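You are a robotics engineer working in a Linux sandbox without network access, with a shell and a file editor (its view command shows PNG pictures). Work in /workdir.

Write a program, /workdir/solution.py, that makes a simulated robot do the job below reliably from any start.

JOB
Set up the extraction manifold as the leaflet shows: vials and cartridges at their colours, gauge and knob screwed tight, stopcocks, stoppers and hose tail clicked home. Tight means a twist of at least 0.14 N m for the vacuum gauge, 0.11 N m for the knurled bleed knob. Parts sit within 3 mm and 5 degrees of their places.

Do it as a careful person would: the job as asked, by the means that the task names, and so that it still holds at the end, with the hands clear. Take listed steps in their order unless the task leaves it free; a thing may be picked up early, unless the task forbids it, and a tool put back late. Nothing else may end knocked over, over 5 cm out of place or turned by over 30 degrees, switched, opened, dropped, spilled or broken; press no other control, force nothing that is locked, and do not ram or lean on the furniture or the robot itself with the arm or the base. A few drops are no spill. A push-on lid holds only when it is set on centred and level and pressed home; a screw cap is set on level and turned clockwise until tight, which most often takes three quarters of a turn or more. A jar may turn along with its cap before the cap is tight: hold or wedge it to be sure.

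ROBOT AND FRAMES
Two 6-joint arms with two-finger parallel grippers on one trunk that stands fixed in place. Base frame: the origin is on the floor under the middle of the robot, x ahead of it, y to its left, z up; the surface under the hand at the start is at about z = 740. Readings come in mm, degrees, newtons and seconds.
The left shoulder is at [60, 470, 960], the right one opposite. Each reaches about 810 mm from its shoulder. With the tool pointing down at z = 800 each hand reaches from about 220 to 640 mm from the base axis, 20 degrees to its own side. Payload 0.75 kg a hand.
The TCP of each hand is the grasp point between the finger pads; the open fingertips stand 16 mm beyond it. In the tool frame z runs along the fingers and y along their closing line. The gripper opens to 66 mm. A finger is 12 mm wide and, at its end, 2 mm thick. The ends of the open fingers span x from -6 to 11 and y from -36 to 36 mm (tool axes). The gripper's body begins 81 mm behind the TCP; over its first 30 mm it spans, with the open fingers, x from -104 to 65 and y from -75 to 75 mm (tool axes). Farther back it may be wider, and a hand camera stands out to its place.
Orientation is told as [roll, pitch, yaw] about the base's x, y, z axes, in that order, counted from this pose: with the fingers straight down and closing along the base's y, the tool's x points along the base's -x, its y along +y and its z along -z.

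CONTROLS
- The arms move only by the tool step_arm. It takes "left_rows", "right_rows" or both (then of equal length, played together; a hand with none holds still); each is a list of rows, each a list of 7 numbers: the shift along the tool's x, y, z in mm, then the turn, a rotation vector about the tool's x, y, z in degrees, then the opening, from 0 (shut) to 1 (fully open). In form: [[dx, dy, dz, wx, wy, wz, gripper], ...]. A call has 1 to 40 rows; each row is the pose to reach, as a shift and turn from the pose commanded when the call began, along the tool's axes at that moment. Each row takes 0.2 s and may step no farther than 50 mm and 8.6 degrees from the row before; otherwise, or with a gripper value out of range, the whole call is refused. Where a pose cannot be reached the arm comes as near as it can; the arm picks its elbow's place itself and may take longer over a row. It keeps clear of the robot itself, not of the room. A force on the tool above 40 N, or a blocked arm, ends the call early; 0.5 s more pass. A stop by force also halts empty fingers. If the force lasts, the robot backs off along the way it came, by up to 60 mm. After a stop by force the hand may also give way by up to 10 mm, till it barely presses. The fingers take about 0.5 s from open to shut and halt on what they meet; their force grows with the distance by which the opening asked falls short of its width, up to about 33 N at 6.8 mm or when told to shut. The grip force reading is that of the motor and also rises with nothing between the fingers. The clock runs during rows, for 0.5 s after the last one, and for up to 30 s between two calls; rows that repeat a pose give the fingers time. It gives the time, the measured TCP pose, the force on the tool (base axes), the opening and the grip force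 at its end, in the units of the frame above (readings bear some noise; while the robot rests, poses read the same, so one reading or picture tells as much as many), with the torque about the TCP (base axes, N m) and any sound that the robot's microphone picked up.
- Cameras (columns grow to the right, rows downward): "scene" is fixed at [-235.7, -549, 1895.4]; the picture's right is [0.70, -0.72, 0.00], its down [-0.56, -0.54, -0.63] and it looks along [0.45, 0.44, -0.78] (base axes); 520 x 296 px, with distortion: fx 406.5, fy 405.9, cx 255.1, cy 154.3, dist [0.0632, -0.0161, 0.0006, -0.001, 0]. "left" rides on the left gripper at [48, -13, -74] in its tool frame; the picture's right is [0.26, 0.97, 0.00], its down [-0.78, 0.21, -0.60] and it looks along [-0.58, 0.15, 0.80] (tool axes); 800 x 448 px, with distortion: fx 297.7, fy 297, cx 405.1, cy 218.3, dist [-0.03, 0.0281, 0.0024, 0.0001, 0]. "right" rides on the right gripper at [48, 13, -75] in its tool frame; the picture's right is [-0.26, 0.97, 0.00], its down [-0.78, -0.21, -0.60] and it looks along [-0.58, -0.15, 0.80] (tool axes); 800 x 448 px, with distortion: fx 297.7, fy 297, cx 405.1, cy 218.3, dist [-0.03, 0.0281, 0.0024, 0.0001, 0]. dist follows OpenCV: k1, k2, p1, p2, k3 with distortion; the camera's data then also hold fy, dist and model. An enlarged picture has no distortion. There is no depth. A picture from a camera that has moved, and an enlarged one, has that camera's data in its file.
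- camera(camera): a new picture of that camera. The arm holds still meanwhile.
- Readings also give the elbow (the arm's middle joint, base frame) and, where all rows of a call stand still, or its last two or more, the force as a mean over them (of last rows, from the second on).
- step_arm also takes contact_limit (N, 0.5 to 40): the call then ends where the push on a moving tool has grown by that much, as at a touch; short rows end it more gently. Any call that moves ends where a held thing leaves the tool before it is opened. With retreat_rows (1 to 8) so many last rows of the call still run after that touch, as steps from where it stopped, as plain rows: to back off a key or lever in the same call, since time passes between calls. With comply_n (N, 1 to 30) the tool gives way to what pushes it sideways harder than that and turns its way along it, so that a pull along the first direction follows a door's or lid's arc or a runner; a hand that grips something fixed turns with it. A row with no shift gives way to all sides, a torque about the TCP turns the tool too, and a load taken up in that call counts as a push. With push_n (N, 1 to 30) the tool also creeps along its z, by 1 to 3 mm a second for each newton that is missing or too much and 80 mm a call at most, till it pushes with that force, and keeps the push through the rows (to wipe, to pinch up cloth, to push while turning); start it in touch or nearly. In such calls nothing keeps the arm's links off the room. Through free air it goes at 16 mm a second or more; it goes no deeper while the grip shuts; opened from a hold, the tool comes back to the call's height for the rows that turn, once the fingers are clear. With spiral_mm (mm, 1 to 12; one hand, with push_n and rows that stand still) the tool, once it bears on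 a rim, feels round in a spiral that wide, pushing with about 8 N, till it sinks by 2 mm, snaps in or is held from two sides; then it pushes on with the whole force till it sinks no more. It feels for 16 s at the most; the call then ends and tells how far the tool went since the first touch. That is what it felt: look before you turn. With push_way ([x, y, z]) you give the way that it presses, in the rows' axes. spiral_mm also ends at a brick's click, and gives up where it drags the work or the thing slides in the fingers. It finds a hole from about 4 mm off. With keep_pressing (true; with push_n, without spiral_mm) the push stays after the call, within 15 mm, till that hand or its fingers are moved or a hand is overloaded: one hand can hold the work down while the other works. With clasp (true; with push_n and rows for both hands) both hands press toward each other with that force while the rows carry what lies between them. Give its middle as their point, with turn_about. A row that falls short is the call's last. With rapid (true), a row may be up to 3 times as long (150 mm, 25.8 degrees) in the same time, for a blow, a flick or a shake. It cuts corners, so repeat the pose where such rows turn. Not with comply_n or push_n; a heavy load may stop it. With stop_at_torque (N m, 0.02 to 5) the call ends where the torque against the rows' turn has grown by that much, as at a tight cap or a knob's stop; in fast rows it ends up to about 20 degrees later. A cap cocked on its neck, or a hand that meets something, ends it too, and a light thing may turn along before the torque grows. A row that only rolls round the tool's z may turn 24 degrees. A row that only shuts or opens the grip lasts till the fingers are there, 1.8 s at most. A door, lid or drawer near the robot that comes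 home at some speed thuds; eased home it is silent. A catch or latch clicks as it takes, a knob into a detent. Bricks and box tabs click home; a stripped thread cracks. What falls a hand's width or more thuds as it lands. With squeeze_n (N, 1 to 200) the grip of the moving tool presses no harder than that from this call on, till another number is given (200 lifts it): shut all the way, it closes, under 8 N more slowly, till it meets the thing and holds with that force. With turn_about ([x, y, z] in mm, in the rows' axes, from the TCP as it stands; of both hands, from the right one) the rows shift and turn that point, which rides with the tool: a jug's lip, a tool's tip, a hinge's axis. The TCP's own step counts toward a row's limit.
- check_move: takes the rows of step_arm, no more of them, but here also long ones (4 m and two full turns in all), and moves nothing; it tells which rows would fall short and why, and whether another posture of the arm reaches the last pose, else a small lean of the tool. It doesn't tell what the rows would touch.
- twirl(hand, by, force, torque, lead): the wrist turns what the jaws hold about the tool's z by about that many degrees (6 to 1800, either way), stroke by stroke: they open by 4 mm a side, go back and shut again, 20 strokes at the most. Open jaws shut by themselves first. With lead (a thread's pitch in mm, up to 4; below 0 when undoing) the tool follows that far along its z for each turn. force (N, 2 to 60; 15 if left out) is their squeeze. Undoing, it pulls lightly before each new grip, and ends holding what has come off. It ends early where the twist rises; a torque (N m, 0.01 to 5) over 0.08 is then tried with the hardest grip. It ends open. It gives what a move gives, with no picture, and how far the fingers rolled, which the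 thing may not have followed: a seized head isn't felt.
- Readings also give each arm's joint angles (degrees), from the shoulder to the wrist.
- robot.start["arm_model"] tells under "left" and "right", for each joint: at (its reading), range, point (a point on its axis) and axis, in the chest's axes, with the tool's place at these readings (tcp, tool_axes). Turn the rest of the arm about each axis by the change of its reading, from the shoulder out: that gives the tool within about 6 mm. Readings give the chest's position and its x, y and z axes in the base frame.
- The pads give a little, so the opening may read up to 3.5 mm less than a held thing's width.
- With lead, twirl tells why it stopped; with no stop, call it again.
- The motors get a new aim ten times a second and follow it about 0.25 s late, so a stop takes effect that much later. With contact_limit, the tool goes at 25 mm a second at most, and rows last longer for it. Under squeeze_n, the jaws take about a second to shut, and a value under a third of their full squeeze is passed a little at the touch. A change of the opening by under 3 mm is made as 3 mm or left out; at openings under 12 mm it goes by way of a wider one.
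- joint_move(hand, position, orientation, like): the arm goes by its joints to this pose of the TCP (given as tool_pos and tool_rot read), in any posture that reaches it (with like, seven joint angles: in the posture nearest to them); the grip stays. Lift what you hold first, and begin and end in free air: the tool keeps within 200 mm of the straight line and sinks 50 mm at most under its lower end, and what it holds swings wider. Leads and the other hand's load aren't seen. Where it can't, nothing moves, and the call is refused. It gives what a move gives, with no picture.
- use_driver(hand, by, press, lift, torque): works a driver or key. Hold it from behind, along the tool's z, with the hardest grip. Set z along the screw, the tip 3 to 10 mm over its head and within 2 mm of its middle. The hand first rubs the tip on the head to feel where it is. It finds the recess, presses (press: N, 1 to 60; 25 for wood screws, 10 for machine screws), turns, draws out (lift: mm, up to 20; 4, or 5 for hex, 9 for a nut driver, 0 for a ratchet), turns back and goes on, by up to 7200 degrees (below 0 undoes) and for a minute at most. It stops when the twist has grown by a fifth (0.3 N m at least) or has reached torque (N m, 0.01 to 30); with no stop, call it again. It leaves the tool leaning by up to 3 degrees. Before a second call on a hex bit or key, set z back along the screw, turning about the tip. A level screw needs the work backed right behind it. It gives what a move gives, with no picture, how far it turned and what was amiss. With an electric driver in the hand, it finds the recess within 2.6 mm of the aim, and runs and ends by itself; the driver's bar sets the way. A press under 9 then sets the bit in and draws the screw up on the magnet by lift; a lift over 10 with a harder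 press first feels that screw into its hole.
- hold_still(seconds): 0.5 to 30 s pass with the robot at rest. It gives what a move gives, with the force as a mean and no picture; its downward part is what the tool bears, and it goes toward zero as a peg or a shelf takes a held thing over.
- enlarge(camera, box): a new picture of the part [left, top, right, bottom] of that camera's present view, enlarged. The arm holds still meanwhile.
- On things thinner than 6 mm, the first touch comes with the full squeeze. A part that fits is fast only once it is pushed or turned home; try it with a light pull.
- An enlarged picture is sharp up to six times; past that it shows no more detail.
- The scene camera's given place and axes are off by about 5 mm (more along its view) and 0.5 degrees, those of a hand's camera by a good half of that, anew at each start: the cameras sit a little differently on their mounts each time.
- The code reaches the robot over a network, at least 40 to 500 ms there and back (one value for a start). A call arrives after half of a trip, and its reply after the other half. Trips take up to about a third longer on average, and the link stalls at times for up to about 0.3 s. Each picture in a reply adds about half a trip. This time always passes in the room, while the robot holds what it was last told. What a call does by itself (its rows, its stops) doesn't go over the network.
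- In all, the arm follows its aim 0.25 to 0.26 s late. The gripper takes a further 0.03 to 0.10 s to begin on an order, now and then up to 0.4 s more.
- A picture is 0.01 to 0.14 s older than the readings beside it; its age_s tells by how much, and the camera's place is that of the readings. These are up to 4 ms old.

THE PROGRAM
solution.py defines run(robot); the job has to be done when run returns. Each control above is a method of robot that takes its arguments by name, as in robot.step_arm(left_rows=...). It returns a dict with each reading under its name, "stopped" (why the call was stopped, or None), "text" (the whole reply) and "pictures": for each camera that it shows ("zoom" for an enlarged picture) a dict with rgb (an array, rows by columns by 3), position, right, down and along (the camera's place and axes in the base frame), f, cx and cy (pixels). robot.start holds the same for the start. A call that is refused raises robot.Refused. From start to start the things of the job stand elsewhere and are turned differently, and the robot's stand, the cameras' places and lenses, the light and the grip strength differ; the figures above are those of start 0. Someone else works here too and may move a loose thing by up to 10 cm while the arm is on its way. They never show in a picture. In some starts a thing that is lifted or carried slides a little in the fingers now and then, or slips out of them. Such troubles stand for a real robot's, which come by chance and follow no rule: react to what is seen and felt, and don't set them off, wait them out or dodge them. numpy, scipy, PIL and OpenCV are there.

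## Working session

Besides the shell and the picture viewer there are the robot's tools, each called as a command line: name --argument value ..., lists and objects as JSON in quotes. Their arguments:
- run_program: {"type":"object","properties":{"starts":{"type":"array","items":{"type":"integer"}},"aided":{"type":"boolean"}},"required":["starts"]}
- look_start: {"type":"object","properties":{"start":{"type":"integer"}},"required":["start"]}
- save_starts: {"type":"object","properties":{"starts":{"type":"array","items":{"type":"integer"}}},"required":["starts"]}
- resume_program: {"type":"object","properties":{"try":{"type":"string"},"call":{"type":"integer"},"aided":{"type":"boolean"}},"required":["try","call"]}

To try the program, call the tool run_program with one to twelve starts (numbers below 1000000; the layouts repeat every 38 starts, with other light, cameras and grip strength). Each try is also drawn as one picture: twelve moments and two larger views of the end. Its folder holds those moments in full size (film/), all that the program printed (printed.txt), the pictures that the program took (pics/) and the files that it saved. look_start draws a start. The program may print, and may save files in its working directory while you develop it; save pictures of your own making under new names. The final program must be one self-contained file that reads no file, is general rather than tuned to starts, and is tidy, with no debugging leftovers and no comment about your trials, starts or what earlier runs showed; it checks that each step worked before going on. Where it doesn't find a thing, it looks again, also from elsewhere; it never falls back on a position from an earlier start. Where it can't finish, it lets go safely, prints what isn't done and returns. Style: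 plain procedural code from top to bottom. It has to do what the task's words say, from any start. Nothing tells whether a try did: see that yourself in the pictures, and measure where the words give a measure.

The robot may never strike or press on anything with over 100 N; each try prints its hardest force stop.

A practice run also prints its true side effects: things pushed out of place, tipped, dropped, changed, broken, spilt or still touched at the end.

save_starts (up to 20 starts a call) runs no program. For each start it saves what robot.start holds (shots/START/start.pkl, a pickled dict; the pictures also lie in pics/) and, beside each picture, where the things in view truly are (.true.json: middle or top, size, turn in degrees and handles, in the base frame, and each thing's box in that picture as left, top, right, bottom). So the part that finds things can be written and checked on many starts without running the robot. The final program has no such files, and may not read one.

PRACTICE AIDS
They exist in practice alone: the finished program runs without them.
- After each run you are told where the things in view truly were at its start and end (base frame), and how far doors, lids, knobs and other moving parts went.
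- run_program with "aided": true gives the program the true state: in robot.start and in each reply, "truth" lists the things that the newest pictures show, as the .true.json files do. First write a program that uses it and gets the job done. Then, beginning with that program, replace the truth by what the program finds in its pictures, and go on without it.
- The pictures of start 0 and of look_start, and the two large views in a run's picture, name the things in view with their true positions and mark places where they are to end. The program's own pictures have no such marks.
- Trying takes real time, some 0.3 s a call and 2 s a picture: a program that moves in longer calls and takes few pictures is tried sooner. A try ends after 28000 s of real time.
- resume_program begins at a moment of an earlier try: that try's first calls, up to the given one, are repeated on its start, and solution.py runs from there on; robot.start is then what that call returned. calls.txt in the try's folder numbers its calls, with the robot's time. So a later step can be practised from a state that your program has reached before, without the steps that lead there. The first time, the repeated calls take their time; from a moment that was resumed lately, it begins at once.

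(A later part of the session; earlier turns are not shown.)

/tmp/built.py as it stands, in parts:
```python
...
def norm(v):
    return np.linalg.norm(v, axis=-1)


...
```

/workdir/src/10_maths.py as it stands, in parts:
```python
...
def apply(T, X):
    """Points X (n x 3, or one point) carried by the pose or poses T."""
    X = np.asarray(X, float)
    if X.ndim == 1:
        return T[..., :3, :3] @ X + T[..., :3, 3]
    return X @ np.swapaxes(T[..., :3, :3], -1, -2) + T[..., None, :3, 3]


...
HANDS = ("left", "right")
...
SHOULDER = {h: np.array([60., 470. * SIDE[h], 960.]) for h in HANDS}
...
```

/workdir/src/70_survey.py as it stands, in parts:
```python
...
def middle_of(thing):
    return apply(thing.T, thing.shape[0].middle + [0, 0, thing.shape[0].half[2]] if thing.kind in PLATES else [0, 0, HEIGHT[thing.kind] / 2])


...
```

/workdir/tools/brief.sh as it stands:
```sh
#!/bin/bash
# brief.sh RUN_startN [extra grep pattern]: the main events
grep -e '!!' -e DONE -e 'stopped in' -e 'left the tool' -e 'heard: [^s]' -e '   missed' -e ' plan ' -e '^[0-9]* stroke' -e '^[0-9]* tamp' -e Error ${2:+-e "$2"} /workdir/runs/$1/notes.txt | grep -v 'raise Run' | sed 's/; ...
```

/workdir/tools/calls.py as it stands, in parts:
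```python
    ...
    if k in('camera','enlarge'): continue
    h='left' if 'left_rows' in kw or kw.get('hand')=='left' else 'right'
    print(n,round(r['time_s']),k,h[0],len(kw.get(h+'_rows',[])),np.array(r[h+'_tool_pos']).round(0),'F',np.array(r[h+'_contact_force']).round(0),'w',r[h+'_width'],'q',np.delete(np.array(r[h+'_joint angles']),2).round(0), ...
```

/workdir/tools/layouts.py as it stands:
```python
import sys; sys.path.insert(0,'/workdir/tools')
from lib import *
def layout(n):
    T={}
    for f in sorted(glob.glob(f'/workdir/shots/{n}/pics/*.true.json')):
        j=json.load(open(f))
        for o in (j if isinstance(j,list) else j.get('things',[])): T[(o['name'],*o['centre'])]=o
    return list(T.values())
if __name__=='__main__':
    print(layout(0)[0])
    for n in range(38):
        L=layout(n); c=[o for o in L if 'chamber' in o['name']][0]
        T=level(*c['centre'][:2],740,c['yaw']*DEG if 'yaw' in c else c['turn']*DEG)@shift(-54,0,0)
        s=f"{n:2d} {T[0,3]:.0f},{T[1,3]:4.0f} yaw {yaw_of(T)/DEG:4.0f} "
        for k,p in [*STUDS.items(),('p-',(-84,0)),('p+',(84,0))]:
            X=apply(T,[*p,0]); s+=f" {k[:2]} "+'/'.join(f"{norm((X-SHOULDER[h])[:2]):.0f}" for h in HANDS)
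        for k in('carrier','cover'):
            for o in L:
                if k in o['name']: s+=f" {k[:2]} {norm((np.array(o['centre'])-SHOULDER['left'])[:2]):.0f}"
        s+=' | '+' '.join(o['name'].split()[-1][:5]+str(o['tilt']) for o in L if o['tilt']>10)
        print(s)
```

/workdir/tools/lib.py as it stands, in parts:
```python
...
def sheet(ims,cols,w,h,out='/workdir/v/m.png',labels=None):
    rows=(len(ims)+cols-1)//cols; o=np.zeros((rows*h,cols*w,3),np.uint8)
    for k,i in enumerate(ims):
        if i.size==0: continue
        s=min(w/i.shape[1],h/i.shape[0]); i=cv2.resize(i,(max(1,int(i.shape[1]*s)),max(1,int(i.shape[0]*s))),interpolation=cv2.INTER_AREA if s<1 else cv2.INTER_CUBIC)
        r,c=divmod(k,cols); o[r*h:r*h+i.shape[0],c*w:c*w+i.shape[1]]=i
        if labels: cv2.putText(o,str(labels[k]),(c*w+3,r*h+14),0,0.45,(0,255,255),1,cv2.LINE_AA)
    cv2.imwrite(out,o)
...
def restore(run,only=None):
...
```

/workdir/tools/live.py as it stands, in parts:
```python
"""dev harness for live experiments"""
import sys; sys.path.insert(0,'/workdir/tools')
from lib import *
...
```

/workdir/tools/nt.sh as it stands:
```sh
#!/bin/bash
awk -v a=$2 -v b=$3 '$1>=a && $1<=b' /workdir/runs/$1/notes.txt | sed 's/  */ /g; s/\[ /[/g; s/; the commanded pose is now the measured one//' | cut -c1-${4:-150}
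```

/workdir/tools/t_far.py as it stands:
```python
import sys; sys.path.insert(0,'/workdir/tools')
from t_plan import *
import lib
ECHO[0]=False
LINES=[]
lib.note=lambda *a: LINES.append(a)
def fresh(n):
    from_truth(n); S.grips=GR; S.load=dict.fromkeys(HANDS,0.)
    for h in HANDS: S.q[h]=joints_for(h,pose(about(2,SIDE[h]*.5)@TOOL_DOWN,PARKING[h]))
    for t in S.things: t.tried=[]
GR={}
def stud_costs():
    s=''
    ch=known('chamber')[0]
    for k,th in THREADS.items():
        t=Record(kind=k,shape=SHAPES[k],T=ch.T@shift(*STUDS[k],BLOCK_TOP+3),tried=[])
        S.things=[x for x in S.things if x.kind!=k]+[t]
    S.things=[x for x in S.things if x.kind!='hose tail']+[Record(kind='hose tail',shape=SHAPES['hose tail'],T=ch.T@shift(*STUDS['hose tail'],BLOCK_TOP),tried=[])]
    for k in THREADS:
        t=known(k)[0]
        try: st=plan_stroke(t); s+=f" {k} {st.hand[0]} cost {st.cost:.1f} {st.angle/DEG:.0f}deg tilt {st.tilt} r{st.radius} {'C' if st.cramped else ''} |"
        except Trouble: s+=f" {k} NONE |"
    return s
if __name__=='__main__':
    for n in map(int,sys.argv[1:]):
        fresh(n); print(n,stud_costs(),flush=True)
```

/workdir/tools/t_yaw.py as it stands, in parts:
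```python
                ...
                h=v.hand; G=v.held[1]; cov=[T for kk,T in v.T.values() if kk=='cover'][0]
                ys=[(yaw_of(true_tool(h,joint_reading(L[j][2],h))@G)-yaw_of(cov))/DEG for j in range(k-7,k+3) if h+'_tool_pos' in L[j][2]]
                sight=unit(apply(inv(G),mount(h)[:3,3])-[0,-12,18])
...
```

```bash
cd /workdir; bash tools/nt.sh 029_start26 418 625 130 | grep -v -e arrive -e " handle" | cut -c1-120; for s in 23 24; do bash tools/brief.sh 029_start$s | tail -1 | cut -c1-400; grep -e "no grip" -e shove runs/029_start$s/notes.txt | head -6 | cut -c1-120; done; python tools/show.py c3 o 029_start26 t505-521 t590-608 | head -c 100
```

```text
418 inspect gauge [342. -218. 758.] [('inverted', 0.89), ('inverted', 0.74), ('leaning', 0.06)]
418 seen gauge inverted 0.89 [342. -218. 758.] 179
418 off gauge [344.63 153.27 -8.84 -155.28 89.06 -0.88]
418 plan gauge right tilt -120 height 3.00 grip 2.57 take 3.49 total 14.22 direct inf ('lying', array([246., 61., 762.])
434 refit gauge 0.78 0.78 234 [-0.16 -0.74 0.85] [-1.4 1.95 2.67] [0.04 0.02 -1. 777.34]
443 closed 16.50 of 16 8.80
444 closed 16.00 of 16 30.30
447 grip gauge 0 0.73 206 [-0.56 0.04 0.95] [-1.51 2.46 -1.06]
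447 turn 1.21
459 grip gauge 0 0.67 207 [-0.04 0. -0.83] [1.69 -2.64 0.77]
466 sink 0 [1.91 1.44 1.28] [-2.7, -5.0, 3.7] 16.00
468 sink 0 [2.12 1.32 0.9 ] [-3.0, -6.3, 3.9] 16.00
470 sink 5 [1.96 1.76 0.08] [-0.6, -0.9, 8.5] 16.00
476 refit gauge 0.68 0.68 239 [0.82 2.5 0.11] [0.65 0.01 0.91] [-0.97 -0.24 0. 762.15]
496 inspect gauge [248. 82. 762.] [('lying', 0.75), ('lying', 0.75), ('leaning', 0.1)]
496 seen gauge lying 0.75 [249. 84. 761.] 90
496 off gauge [175.77 -93.03 -23.32 108.54 30.84 -109.56]
496 plan gauge left tilt -40 height 28.20 grip 1.05 take 4.23 total 6.55 direct 6.55 False
503 refit gauge 0.96 0.96 358 [0.15 0.07 0.33] [-0.14 0.26 0.26] [-1. -0. 0. 761.65]
513 closed 43.40 of 44 8.00
514 closed 42.60 of 44 30.90
517 grip gauge 0 0.94 302 [0.95 0.08 0.42] [-0.31 0.48 0.15]
517 turn 1.00
521 >> 199 step_arm heard: thud | stopped in row 7 (left hand): the held thing left the tool
521 !! the left arm was stopped on its way: stopped in row 7 (left hand): the held thing left the tool
537 inspect gauge [242. 74. 897.] [('lying', 0.02), ('lying', 0.02), ('leaning', 0.0)]
563 inspect gauge [200. 85. 758.] [('lying', 0.19), ('upright', 0.07), ('leaning', 0.03)]
571 seen gauge leaning 0.85 [258. 235. 759.] 49
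581 inspect gauge [258. 235. 759.] [('leaning', 0.96), ('upright', 0.2), ('leaning', 0.15)]
581 seen gauge leaning 0.96 [257. 236. 759.] 50
581 off gauge [44.46 -178.55 -37.82 60.15 20.16 -130.3 ]
581 plan gauge left tilt 30 height 28.20 grip 0.99 take 2.27 total 3.45 direct 3.45 False
592 refit gauge 0.97 0.97 342 [-0.28 1.19 -0.21] [-0.01 0.15 -0.52] [-0.76 -0. 0.65 746.4 ]
600 closed 43.10 of 44 8.10
602 closed 42.60 of 44 30.70
604 grip gauge 0 0.97 289 [-0.05 0.02 0.09] [-0.38 0.07 -0.37]
604 turn 0.73
608 >> 236 step_arm heard: thud | stopped in row 6 (left hand): the held thing left the tool
608 !! the left arm was stopped on its way: stopped in row 6 (left hand): the held thing left the tool
622 inspect gauge [288. 220. 904.] [('leaning', 0.02)]
 2328 !! there is no grip for the blue cartridge;********* 2435 !! STOP there is no grip for the blue cartridge;
2328 no grip blue cartridge inf 0.90
2328 no grip blue cartridge inf 0.96
2328 shove blue cartridge left 40 inf 4.02 [-0.94 -0.34  0.  ] [ 11.74   2.76 -38.51] [ 1.43 34.52]
2328 shove blue cartridge right 40 inf 4.02 [-0.94 -0.34  0.  ] [ 11.74   2.76 -38.51] [ 1.43 34.52]
2328 !! there is no grip for the blue cartridge
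2341 no grip blue cartridge inf 0.90
 1852 !! there is no grip for the stopcock;********* 1979 !! STOP there is no grip for the stopcock;
1852 no grip stopcock inf 0.62
1852 no grip stopcock inf 0.61
1852 !! there is no grip for the stopcock
1863 no grip stopcock inf 0.62
1863 no grip stopcock inf 0.61
1863 !! there is no grip for the stopcock
```

View /workdir/v/m.png

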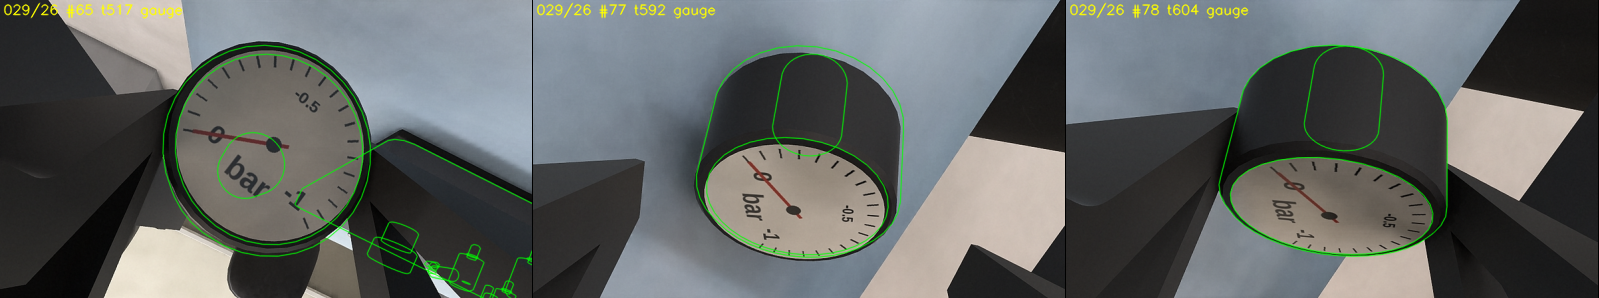

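```bash
cd /workdir; cat > tools/t_slip.py <<'E'
import sys; sys.path.insert(0,'/workdir/tools')
from lib import *
for f in sorted(glob.glob('/workdir/runs/0[2-9]*/notes.txt')):
    run=f.split('/')[3]
    if run<sys.argv[1] or 'left the tool' not in open(f).read(): continue
    L=open(f).read().split('\n'); log=pickle.load(open(f.replace('notes.txt','log.pkl'),'rb'))['log']
    for i,l in enumerate(L):
        if '>>' in l and 'left the tool' in l:
            n=int(l.split('>>')[1].split()[0]); k,kw,r,_=log[n-1]; h='left' if 'left_rows' in kw else 'right'; row=int(l.split('in row')[1].split()[0])
            plan=next(x for x in L[i::-1] if ' plan ' in x); rows=np.array(kw[h+'_rows']); d=np.diff(np.vstack([np.zeros(7),rows]),axis=0)
            prev=next(x[2] for x in log[n-2::-1] if h+'_tool_pos' in x[2])
            print(run,' '.join(plan.split()[2:8]),'row',row,'/',len(rows),'mm',norm(d[max(row-3,0):row,:3]).round(),'deg',norm(d[max(row-3,0):row,3:6]).round(),'from',np.round(prev[h+'_tool_pos']),'to',np.round(r[h+'_tool_pos']),'w',prev[h+'_width'],r[h+'_width'],'dt',round(r['time_s']-prev['time_s'],1),r.get('heard'))
E
python tools/t_slip.py 020
```

```text
021_start3 knob right tilt -10 height 20.00 row 4 / 4 mm [11.  0.  0.] deg [1. 0. 0.] from [447. -54. 830.] to [446. -53. 820.] w 24.5 0.0 dt 1.6 None
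021_start8 hose tail left tilt -40 height row 5 / 29 mm [42. 42. 42.] deg [0. 0. 1.] from [260.  -8. 777.] to [260. -15. 904.] w 7.8 0.0 dt 2.3 None
022_start12 stopper left tilt 30 height 21.50 row 1 / 1 mm [0.] deg [0.] from [ 358. -118.  783.] to [ 359. -120.  788.] w 26.6 0.0 dt 1.3 None
022_start14 stopcock left tilt -80 height 29.80 row 3 / 9 mm [14.  4.  8.] deg [1. 0. 0.] from [284.  76. 769.] to [283.  75. 779.] w 7.8 0.0 dt 1.9 None
022_start21 knob right tilt -40 height 15.50 row 8 / 17 mm [6. 6. 6.] deg [7. 7. 7.] from [508.  17. 818.] to [479.  18. 820.] w 24.5 0.0 dt 3.1 None
022_start7 gauge left tilt 0 height 23.40 row 31 / 40 mm [0. 0. 0.] deg [2. 2. 2.] from [458. 320. 821.] to [450. 300. 820.] w 42.3 0.0 dt 10.3 None
023_start21 gauge right tilt 50 height 33.00 row 8 / 9 mm [2. 0. 0.] deg [0. 0. 0.] from [321.  82. 780.] to [322.  82. 810.] w 42.5 0.0 dt 2.5 None
023_start21 knob right tilt 30 height 20.00 row 10 / 12 mm [3. 2. 0.] deg [0. 0. 0.] from [ 374. -182.  784.] to [ 374. -183.  830.] w 24.8 0.0 dt 2.9 None
023_start8 cover left tilt 0 height 50.75 row 6 / 17 mm [41. 41. 41.] deg [1. 1. 2.] from [559. 519. 824.] to [533. 412. 916.] w 23.4 0.0 dt 2.5 None
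026_start20 knob right tilt -10 height 20.00 row 9 / 19 mm [11. 11. 11.] deg [7. 7. 7.] from [ 295. -231.  811.] to [ 292. -162.  856.] w 24.7 0.0 dt 3.7 None
026_start20 knob left tilt 0 height 20.00 row 4 / 20 mm [11. 42. 27.] deg [2. 0. 2.] from [495. 164. 857.] to [495. 162. 930.] w 24.8 0.0 dt 2.8 None
027_start11 carrier left tilt 0 height 76.00 row 8 / 23 mm [7. 7. 7.] deg [0. 0. 0.] from [325. 204. 835.] to [324. 205. 881.] w 17.1 0.0 dt 2.7 None
029_start26 gauge left tilt -40 height 28.20 row 7 / 27 mm [12. 14.  3.] deg [5. 7. 7.] from [256.  99. 796.] to [251.  88. 906.] w 42.6 0.0 dt 3.4 thud
029_start26 gauge left tilt 30 height 28.20 row 6 / 21 mm [32. 19. 21.] deg [2. 7. 7.] from [260. 249. 798.] to [291. 230. 919.] w 42.6 0.0 dt 3.5 thud
```

```bash
cd /workdir; cat tools/topview.py; sed -n 60,125p src/10_maths.py; grep "seen stopcock" runs/029_start24/notes.txt | tail -3
```

```text
import sys; sys.path.insert(0,'/workdir/tools')
from t_far import *
def top(extra=()):
    im=np.full((420,640,3),255,np.uint8)
    P=lambda X:np.int32(np.c_[(900-X[:,1])*.5,(880-X[:,0])*.5])
    for h in HANDS:
        for r in(500,600): cv2.circle(im,tuple(P(SHOULDER[h][None])[0].tolist()),r//2,(200,200,200),1)
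    for t,c in [(t,{'chamber':(200,0,0),'tray':(0,120,0),'leaflet':(150,150,150)}.get(t.kind,(0,0,200))) for t in S.things]+[(t,(255,0,255)) for t in extra]:
        for p in t.shape:
            if p.solid: cv2.polylines(im,[cv2.convexHull(P(apply(t.T,p.points)))],True,c,1)
    return im
if __name__=='__main__':
    ims=[]
    for n in map(int,sys.argv[1:]): fresh(n); ims.append(top())
    sheet(ims,3,520,340,labels=sys.argv[1:])
def yaw_of(T):
    return np.arctan2(T[..., 1, 0], T[..., 0, 0])


def inv(T):
    R = np.swapaxes(T[..., :3, :3], -1, -2)
    return pose(R, -(R @ T[..., :3, 3:])[..., 0])


def apply(T, X):
    """Points X (n x 3, or one point) carried by the pose or poses T."""
    X = np.asarray(X, float)
    if X.ndim == 1:
        return T[..., :3, :3] @ X + T[..., :3, 3]
    return X @ np.swapaxes(T[..., :3, :3], -1, -2) + T[..., None, :3, 3]


def nudge(d):
    """A pose from a shift and a rotation vector."""
    d = np.asarray(d, float)
    return pose(turn(d[..., 3:]), d[..., :3])


def gap(A, B):
    """The shift and rotation vector that lead from A to B, in A's axes."""
    D = inv(A) @ B
    return np.concatenate([D[..., :3, 3], turn_vector(D[..., :3, :3])], -1)


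def angle_between(a, b):
    return np.arccos(np.clip(dot(unit(a), unit(b)), -1, 1))


def swing(a, b):
    """The least rotation that takes direction a to direction b."""
    axis = np.cross(a, b)
    if norm(axis) < 1e-9:
        axis = np.cross(a, [.36, .48, .8])
    return turn(unit(axis) * angle_between(a, b))


# ------------------------------------------------------------------ the arms' geometry

HANDS = ("left", "right")
OTHER = {"left": "right", "right": "left"}
SIDE = {"left": 1, "right": -1}
SHOULDER = {h: np.array([60., 470. * SIDE[h], 960.]) for h in HANDS}
UPPER_ARM, FOREARM, HAND_LENGTH = np.array([59.55, 0, 300]), 300., 199.7
JOINT_AXES = (2, 1, 1, 2, 1, 2)
TOOL_DOWN = np.diag([-1., 1, -1])
FULL_OPENING = 66.


def chain(hand, q):
    """For joint angles q: a point on each joint's axis, the axes, and the tool's pose."""
    q = np.asarray(q, float)
    R, frames = np.eye(3), []
    for k, axis in enumerate(JOINT_AXES):
        R = R @ about(axis, q[..., k])
        frames.append(R)
    elbow = SHOULDER[hand] + frames[1] @ UPPER_ARM
    wrist = elbow + FOREARM * frames[2][..., 2]
    shoulder = SHOULDER[hand] + 0 * elbow
    points = np.stack([shoulder, shoulder, elbow, wrist, wrist, wrist], -2)
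    axes = np.stack([F[..., axis] for F, axis in zip(frames, JOINT_AXES)], -2)
    return points, axes, pose(R, wrist + HAND_LENGTH * R[..., 2])
1950 seen stopcock lying 0.96 [592.  -2. 748.] 89
1964 seen stopcock lying 0.96 [592.  -2. 747.] 90
1979 seen stopcock lying 0.96 [591.  -2. 748.] 90
```

```bash
cd /workdir; cat > tools/top.py <<'E'
import sys; sys.path.insert(0,'/workdir/tools')
from lib import *
def top():
    im=np.full((400,720,3),255,np.uint8)
    P=lambda X:np.int32(np.c_[(900-X[:,1])*.5,(920-X[:,0])*.5])
    for h in HANDS:
        for r in(600,700): cv2.circle(im,tuple(P(SHOULDER[h][None])[0].tolist()),r//2,(200,200,200),1)
    for c in cv2.findContours(S.table_top,0,2)[0]: cv2.polylines(im,[P(c[:,0]*4.+BENCH[0])],True,(255,200,0),1)
    for t in S.things:
        for p in t.shape:
            if p.solid: cv2.polylines(im,[cv2.convexHull(P(apply(t.T,p.points)))],True,{'chamber':(200,0,0),'tray':(0,120,0),'leaflet':(150,150,150)}.get(t.kind,(0,0,200)),1)
    return im
if __name__=='__main__':
    ims=[]
    for n in sys.argv[1:]: restore(n,[]); ims.append(top())
    sheet(ims,2,720,400,labels=sys.argv[1:])
E
python tools/top.py 029_start23 029_start24; sed -n 125,162p src/10_maths.py; python - <<'E'
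import pickle
s=pickle.load(open('/workdir/shots/0/start.pkl','rb'))
m=s['arm_model']['right']
print([j['range'] for j in m['joints']] if 'joints' in m else m)
E
```

```text
    return points, axes, pose(R, wrist + HAND_LENGTH * R[..., 2])


def forward(hand, q):
    return chain(hand, q)[2]


def jacobian(hand, q):
    points, axes, T = chain(hand, q)
    return np.vstack([np.cross(axes, T[:3, 3] - points).T, axes.T])


def backward(hand, T):
    """Joint angles for tool poses T, with the wrist bent downward; NaN where out of reach."""
    d = T[..., :3, 3] - HAND_LENGTH * T[..., :3, 2] - SHOULDER[hand]
    upper, skew = norm(UPPER_ARM), np.arctan2(UPPER_ARM[0], UPPER_ARM[2])
    c = (dot(d, d) - upper ** 2 - FOREARM ** 2) / (2 * upper * FOREARM)
    bend = np.arccos(np.where(abs(c) <= 1, c, np.nan))
    waist = np.arctan2(d[..., 1], d[..., 0])
    lean = (np.arctan2(np.hypot(d[..., 0], d[..., 1]), d[..., 2]) - skew
            - np.arctan2(FOREARM * np.sin(bend), upper + FOREARM * np.cos(bend)))
    M = about(1, -(lean + bend + skew)) @ about(2, -waist) @ T[..., :3, :3]
    return np.stack([waist, lean, bend + skew, np.arctan2(M[..., 1, 2], M[..., 0, 2]),
                     np.arccos(np.clip(M[..., 2, 2], -1, 1)), np.arctan2(M[..., 2, 1], -M[..., 2, 0])], -1)


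def weight_torque(hand, q):
    """Roughly what the arm's own weight asks of each joint, in N m."""
    points, axes, T = chain(hand, q)
    shoulder, elbow, wrist = points[..., 1, :], points[..., 2, :], points[..., 3, :]
    masses = ((.8, (shoulder + elbow) / 2, 2), (.6, .45 * elbow + .55 * wrist, 3),
              (.9, wrist + 80 * T[..., :3, 2] - 10 * T[..., :3, 0], 6))
    torque = 0
    for kg, centre, carriers in masses:
        lever = centre[..., None, :] - points
        moment = lever[..., 0] * axes[..., 1] - lever[..., 1] * axes[..., 0]
        torque = torque + kg * .00981 * moment * (np.arange(6) < carriers)
    return torque
{'at': [60.13, 13.76, 0.0, 66.75, -0.07, 100.2, 60.05], 'range': [[-175.0, 175.0], [-104.0, 70.0], [0.0, 0.0], [2.0, 178.0], [-175.0, 175.0], [-105.0, 126.0], [-175.0, 175.0]], 'point': [[60.0, -470.0, -48.1], [60.0, -470.0, 0.0], [60.0, -470.0, 0.0], [124.3, -358.0, 277.2], [222.6, -186.9, 310.2], [271.7, -101.4, 326.7], [271.2, -102.6, 221.9]], 'axis': [[0.0, 0.0, 1.0], [-0.8672, 0.498, 0.0], [0.0, 0.0, 0.0], [-0.8672, 0.498, 0.0], [0.4912, 0.8553, 0.1649], [-0.8671, 0.4982, -0.0012], [-0.0051, -0.0114, -0.9999]], 'slides': [False, False, False, False, False, False, False], 'tcp': [270.7, -103.6, 127.0], 'tool_axes': [[-1.0, -0.0004, 0.0043], [-0.0004, 0.9999, -0.0114], [-0.0043, -0.0114, -0.9999]]}
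```

View /workdir/v/m.png

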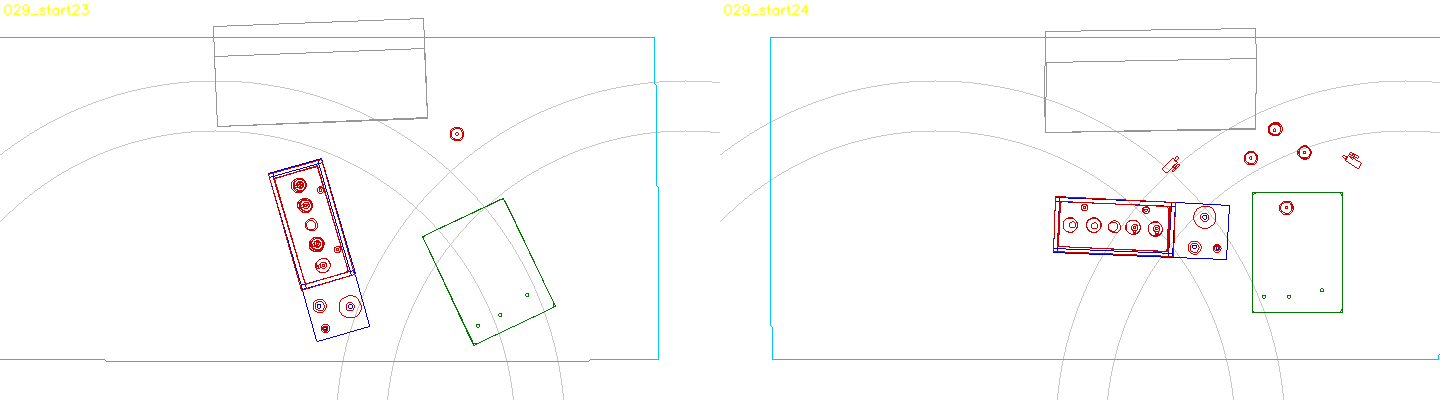

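```bash
cd /workdir; python - <<'E'
import sys; sys.path.insert(0,'/workdir/tools')
from lib import *
from layouts import layout
for n in (2,4,6,9,10,11,13,15,16,17,18,19,20,21,22,23,24,25,26,30):
    restore(f'W_start{n}'); L=layout(n); s=f'{n} ({len(L)}): '
    for t in S.things:
        if t.kind in RESTS and t.T[2,2]<.9:
            o=min(L,key=lambda o:norm(np.array(o['centre'])-middle_of(t)))
            if norm(np.array(o['centre'])-middle_of(t))<12: s+=f"{t.kind.split()[-1][:5]} {t.mode.name[:3]} t{o['tilt']} {(np.arctan2(t.T[1,2],t.T[0,2])/DEG-o['yaw']+180)%360-180:.0f}"+(f" h{(np.arctan2(t.T[1,0],t.T[0,0])/DEG-o['yaw']+180)%360-180:.0f}" if t.kind=='stopcock' else '')+'; '
            else: s+=f'[{t.kind} {t.mode.name}]; '
    print(s)
E
```

```text
2 (16): stopc lyi t90 -89 h3; stopc lyi t90 -89 h-1; [hose tail leaning]; 
4 (16): stopc lyi t90 93 h-178; [hose tail lying]; 
6 (16): stopc lyi t90 -90 h2; stopc lyi t90 -91 h1; [hose tail lying]; 
9 (16): stopc lyi t90 -90 h-2; [hose tail lying]; 
10 (16): stopc lyi t90 -91 h-5; stopc lyi t90 -90 h-3; [hose tail leaning]; [gauge lying]; 
11 (16): cartr lyi t89 -92; stopc lyi t90 -90 h-0; stopp lyi t90 179; [hose tail leaning]; 
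13 (16): cartr lyi t89 89; stopc lyi t90 -90 h-2; stopc lyi t90 -90 h-9; stopp lyi t90 -180; [hose tail leaning]; 
15 (16): [gauge inverted]; stopc lyi t90 -90 h-2; stopc lyi t90 -89 h-2; stopp lyi t90 180; [hose tail leaning]; 
16 (16): stopc lyi t90 -90 h-4; stopc lyi t90 -91 h-10; [hose tail leaning]; 
17 (16): stopc lyi t90 -90 h0; stopp lyi t90 -180; [hose tail leaning]; 
18 (16): cartr lyi t88 89; stopc lyi t90 -89 h-1; stopc lyi t90 79 h170; [hose tail leaning]; stopp lyi t90 180; 
19 (16): cartr lyi t88 90; stopc lyi t90 -90 h0; [hose tail leaning]; 
20 (16): stopc lyi t90 -90 h-4; [hose tail leaning]; 
21 (16): stopc lyi t90 -91 h-2; stopp lyi t90 179; [hose tail leaning]; 
22 (16): stopc lyi t90 -90 h-4; [hose tail lying]; stopp lyi t90 180; 
23 (16): stopc lyi t90 -90 h-4; [hose tail leaning]; 
24 (16): stopc lyi t90 -89 h2; stopc lyi t90 -89 h-3; [stopper lying]; [hose tail leaning]; 
25 (16): cartr lyi t89 -87; stopc lyi t90 -90 h1; [hose tail leaning]; 
26 (16): [gauge inverted]; cartr lyi t88 -81; cartr lyi t77 93; stopc lyi t90 -90 h-1; [hose tail leaning]; 
30 (16): cartr lyi t88 86; stopc lyi t90 -91 h-3; stopp lyi t90 180; 
```

```bash
cd /workdir; ls; wc -l src/*; ls tools; ls tries 2>/dev/null | tail -30; free -m; nproc
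```

```text
cal1.pkl
notes.txt
pics
runs
shots
solution.py
src
start0
tools
v
    15 src/00_head.py
   162 src/10_maths.py
   158 src/20_shapes.py
   247 src/30_views.py
   103 src/40_calib.py
   237 src/50_find.py
   187 src/60_move.py
   173 src/65_room.py
   260 src/70_survey.py
   163 src/72_parts.py
   188 src/75_grips.py
   488 src/80_handle.py
    78 src/85_slide.py
   295 src/90_job.py
  2754 total
__pycache__
ana.py
brief.sh
build.py
cal1.py
cal2.py
calls.py
collect.py
dev.py
ed.py
ev.sh
exp19.py
gripsheet.py
handviews.py
held.py
layouts.py
lib.py
live.py
mkwarm.py
mock.py
mont.py
nt.sh
partsheet.py
plateviews.py
recal.py
refits.py
show.py
t_aim.py
t_aim2.py
t_aim3.py
t_cart.py
t_ch.py
t_cock.py
t_cock2.py
t_depth.py
t_far.py
t_hyst.py
t_leaf.py
t_link.py
t_mem.py
t_model.py
t_parts.py
t_plan.py
t_plates.py
t_seek.py
t_shove.py
t_slide.py
t_slip.py
t_stiff.py
t_stiff2.py
t_survey.py
t_vial.py
t_yaw.py
top.py
topview.py
               total        used        free      shared  buff/cache   available
Mem:            3984         395        2922          13         927        3589
Swap:              0           0           0
2
```

```bash
cd /workdir; cat src/60_move.py
```

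```text
# ------------------------------------------------------------------ driving the arms

JOINT_LOW = np.array([-100, -95, 10, -165, 16, -168]) * DEG
JOINT_HIGH = np.array([100, 64, 170, 165, 120, 168]) * DEG
SAG = np.array([0, -.2, -.1, -.7, -.27, -1]) * DEG          # per N m of weight
FRICTION = np.array([.17, .55, .15, .12, .22, .18]) * DEG   # how far a joint trails its aim
LOAD_FRICTION = np.array([0, .09, .1, 0, 0, 0]) * DEG
GIVE = np.array([.35, .32, .11, 1., .35, 2.]) * DEG         # per N m that the tool exerts


def call(control, **arguments):
    try:
        reply = getattr(S.robot, control)(**arguments)
    except S.robot.Refused as refusal:
        raise Trouble(f"{control} was refused: {refusal}")
    take_readings(reply)
    S.heard += str(reply.get("heard") or "")
    for hand, held in S.held.items():
        if held:
            held.thing.T = tool(hand) @ held.grip
    return reply


def take_readings(reply):
    for hand in HANDS:
        S.q[hand], S.width[hand] = joint_reading(reply, hand), float(reply[hand + "_width"])


def tool(hand):
    return true_tool(hand, S.q[hand])


def joints_for(hand, T):
    """What the joints must read for the tool to be truly at T; NaN where out of reach."""
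    q = backward(hand, T)
    return q - joint_errors(hand, q - S.errors[hand][:6])


def leeway(q):
    """How far (radians) the joints are from their limits and from a stretched elbow; below 0 if out of reach."""
    return np.nan_to_num(np.minimum(q - JOINT_LOW, JOINT_HIGH - q).min(-1), nan=-1.)


def lag(hand, q):
    """By how much the aim leads each joint against its weight, and by how much more to make it move."""
    torque, load = weight_torque(hand, q), S.load[hand] * 9.81 * down_torque(hand, q)
    trim = S.trim[hand]
    return SAG * torque - GIVE * load + trim.mean(0), FRICTION + LOAD_FRICTION * abs(torque + load) + (trim[1] - trim[0]) / 2


def down_torque(hand, q, point=np.zeros(3)):
    """The joints' torques (N m) for one newton downward at a point of the tool."""
    points, axes, T = chain(hand, q)
    return .001 * np.cross(apply(T, point)[..., None, :] - points, axes)[..., 2]


def rows_for(hand, aims):
    """The rows of one call for as many of the aims as fit into it, and the aim of each row."""
    origin, last, played, rows = forward(hand, S.aim[hand]), S.aim[hand], [], [np.zeros(6)]
    for aim in aims:
        step = (gap(origin, forward(hand, aim)) - rows[-1]) / [49, 49, 49, 8.4 * DEG, 8.4 * DEG, 8.4 * DEG]
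        parts = np.linspace(last, aim, 2 + int(max(norm(step[:3]), norm(step[3:])) * 1.02))[1:]
        if played and (len(rows) + len(parts) > 41 or norm(rows[-1][3:]) > 110 * DEG):
            break
        rows += list(gap(origin, forward(hand, parts)))
        played.append(len(parts))
        last = aim
    return np.array(rows[1:]) / [1, 1, 1, DEG, DEG, DEG], played


def send(hand, aims, openings=None, **options):
    """Plays aims for the joints, as a rule one a row, in as many calls as it takes."""
    openings = np.broadcast_to(S.opening[hand] if openings is None else openings, len(aims))
    while True:
        rows, played = rows_for(hand, aims)
        done = len(played)
        rows = np.c_[rows, np.repeat(np.clip(openings[:done] / FULL_OPENING, 0, 1), played)]
        reply = call("step_arm", **{hand + "_rows": rows.round(4).tolist()}, **options)
        S.aim[hand], S.opening[hand] = aims[done - 1], float(openings[done - 1])
        if "out of reach" in reply["text"]:
            reply["stopped"] = reply["stopped"] or "out of reach"
        if reply["stopped"]:
            S.aim[hand], S.adrift[hand] = S.q[hand] + lag(hand, S.q[hand])[0], True
        aims, openings = aims[done:], openings[done:]
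        if reply["stopped"] or len(aims) == 0:
            return reply


def in_steps(hand, waypoints, stride, twist):
    """Joint angles along waypoints, so that no step is longer than stride (mm) or turns more than twist (degrees)."""
    dense = np.vstack([np.linspace(a, b, 24, endpoint=False) for a, b in zip(waypoints[:-1], waypoints[1:])] + [waypoints[-1]])
    T = forward(hand, dense)
    steps = gap(T[:-1], T[1:])
    length = np.max([norm(steps[:, :3]) / stride, norm(steps[:, 3:]) / DEG / twist, abs(np.diff(dense, axis=0)).max(1) / DEG / twist / 1.2], 0)
    way = np.r_[0, np.cumsum(length + 1e-9)]
    marks = [0.]
    while marks[-1] < way[-1]:
        marks.append(marks[-1] + min(1., .3 + .35 * (len(marks) - 1), .2 + .45 * (way[-1] - marks[-1])))
    marks = np.array(marks[1:]) * way[-1] / marks[-1]
    return np.stack([np.interp(marks, way, dense[:, j]) for j in range(6)], 1)


def headings(start, path):
    """For each step of a path, which way each joint has lately had to move: -1, 0 or 1."""
    way, idle, ways = np.zeros(6), np.zeros(6), []
    for q in path:
        moves = abs(q - start) > FRICTION / 8
        way, start, idle = np.where(moves, np.sign(q - start), way), np.where(moves, q, start), np.where(moves, 0, idle + 1)
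        ways.append(way * (idle < 5))  # a joint that is led for long creeps after its aim
    return np.array(ways)


def follow(hand, waypoints, stride=42., twist=7., dwell=2, opening=None, learn=True, relax=True, push=0.):
    """Takes the joints through waypoints, leading each by its lag, and leaves them at rest in the last."""
    path = in_steps(hand, np.vstack([S.q[hand], waypoints]), stride, twist)
    way = headings(S.q[hand], path)
    sag, friction = lag(hand, path)
    aims = path + sag + way * friction + push * GIVE * down_torque(hand, path)
    aims = np.vstack([aims] + [aims[-1]] * dwell + [path[-1] + sag[-1]] * relax)
    openings = np.where(np.arange(len(aims)) < len(path) / 2, S.opening[hand], opening or S.opening[hand])
    reply = send(hand, aims, openings)
    if learn and dwell > 1 and not reply["stopped"]:
        short = np.clip(path[-1] - S.q[hand], -FRICTION, FRICTION) * (way[-1] == [[-1], [1]])
        S.trim[hand] = np.clip(S.trim[hand] + .7 * short, -2 * FRICTION, 2 * FRICTION)
    return reply


def line_to(hand, T):
    """Waypoints that take the tool to T in a straight line."""
    way = gap(tool(hand), T)
    shares = np.linspace(0, 1, 2 + int(max(norm(way[:3]) / 12, norm(way[3:]) / (8 * DEG))))[1:]
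    q = joints_for(hand, tool(hand) @ nudge(shares[:, None] * way))
    if not np.isfinite(q).all() or abs(np.diff(np.vstack([S.q[hand], q]), axis=0)).max() > 60 * DEG:
        raise Trouble(f"the {hand} arm cannot go straight there")
    return q


def glide(hand, T, stride=10., **options):
    reply = follow(hand, line_to(hand, T), stride, 4., **options)
    if reply["stopped"]:
        raise Trouble(f"the {hand} hand was stopped: {reply['stopped']}")
    return reply


def resync(hand):
    """After a stop, gives the arm an absolute aim again, where it stands in free air."""
    if not S.adrift[hand]:
        return
    S.aim[hand], S.adrift[hand] = S.q[hand] + lag(hand, S.q[hand])[0], False
    T = forward(hand, S.aim[hand])
    angles = Rotation.from_matrix(T[:3, :3] @ TOOL_DOWN).as_euler("xyz", degrees=True)
    try:
        call("joint_move", hand=hand, position=T[:3, 3].tolist(), orientation=angles.tolist(),
             like=np.insert(S.aim[hand] / joint_signs(hand), 2, 0).tolist())
    except Trouble:
        pass


def arrive(hand, T, points, near_enough):
    """Goes to T, and corrects the joints till some points of the tool are where they should be."""
    for attempt in range(4):
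        glide(hand, T, dwell=3)
        miss = apply(T, points) - apply(tool(hand), points)
        note("  arrive", miss[norm(miss * [1, 1, .4]).argmax()])
        if norm(miss * [1, 1, .4]).max() < near_enough * (1 + .25 * attempt):
            break


def bear_down(hand, T, force, point):
    """Aims the tool at T, and beyond that by as much as makes a point of it press straight down with this force."""
    q, lower = joints_for(hand, np.array([T, shift(0, 0, -1) @ T]))
    if not np.isfinite(q + lower).all():
        raise Trouble(f"the {hand} arm cannot reach there")
    sag, friction = lag(hand, q)
    aim = q + sag + np.tanh((lower - q) / (.02 * DEG)) * friction + force * GIVE * down_torque(hand, q, point)
    return send(hand, np.array([(S.aim[hand] + aim) / 2, aim, aim, aim]))


def ease(hand):
    """Lets the arm stand without pushing."""
    return send(hand, [S.q[hand] + lag(hand, S.q[hand])[0]] * 2)


def set_fingers(hand, opening, **options):
    return send(hand, [S.aim[hand]], opening, **options)
```

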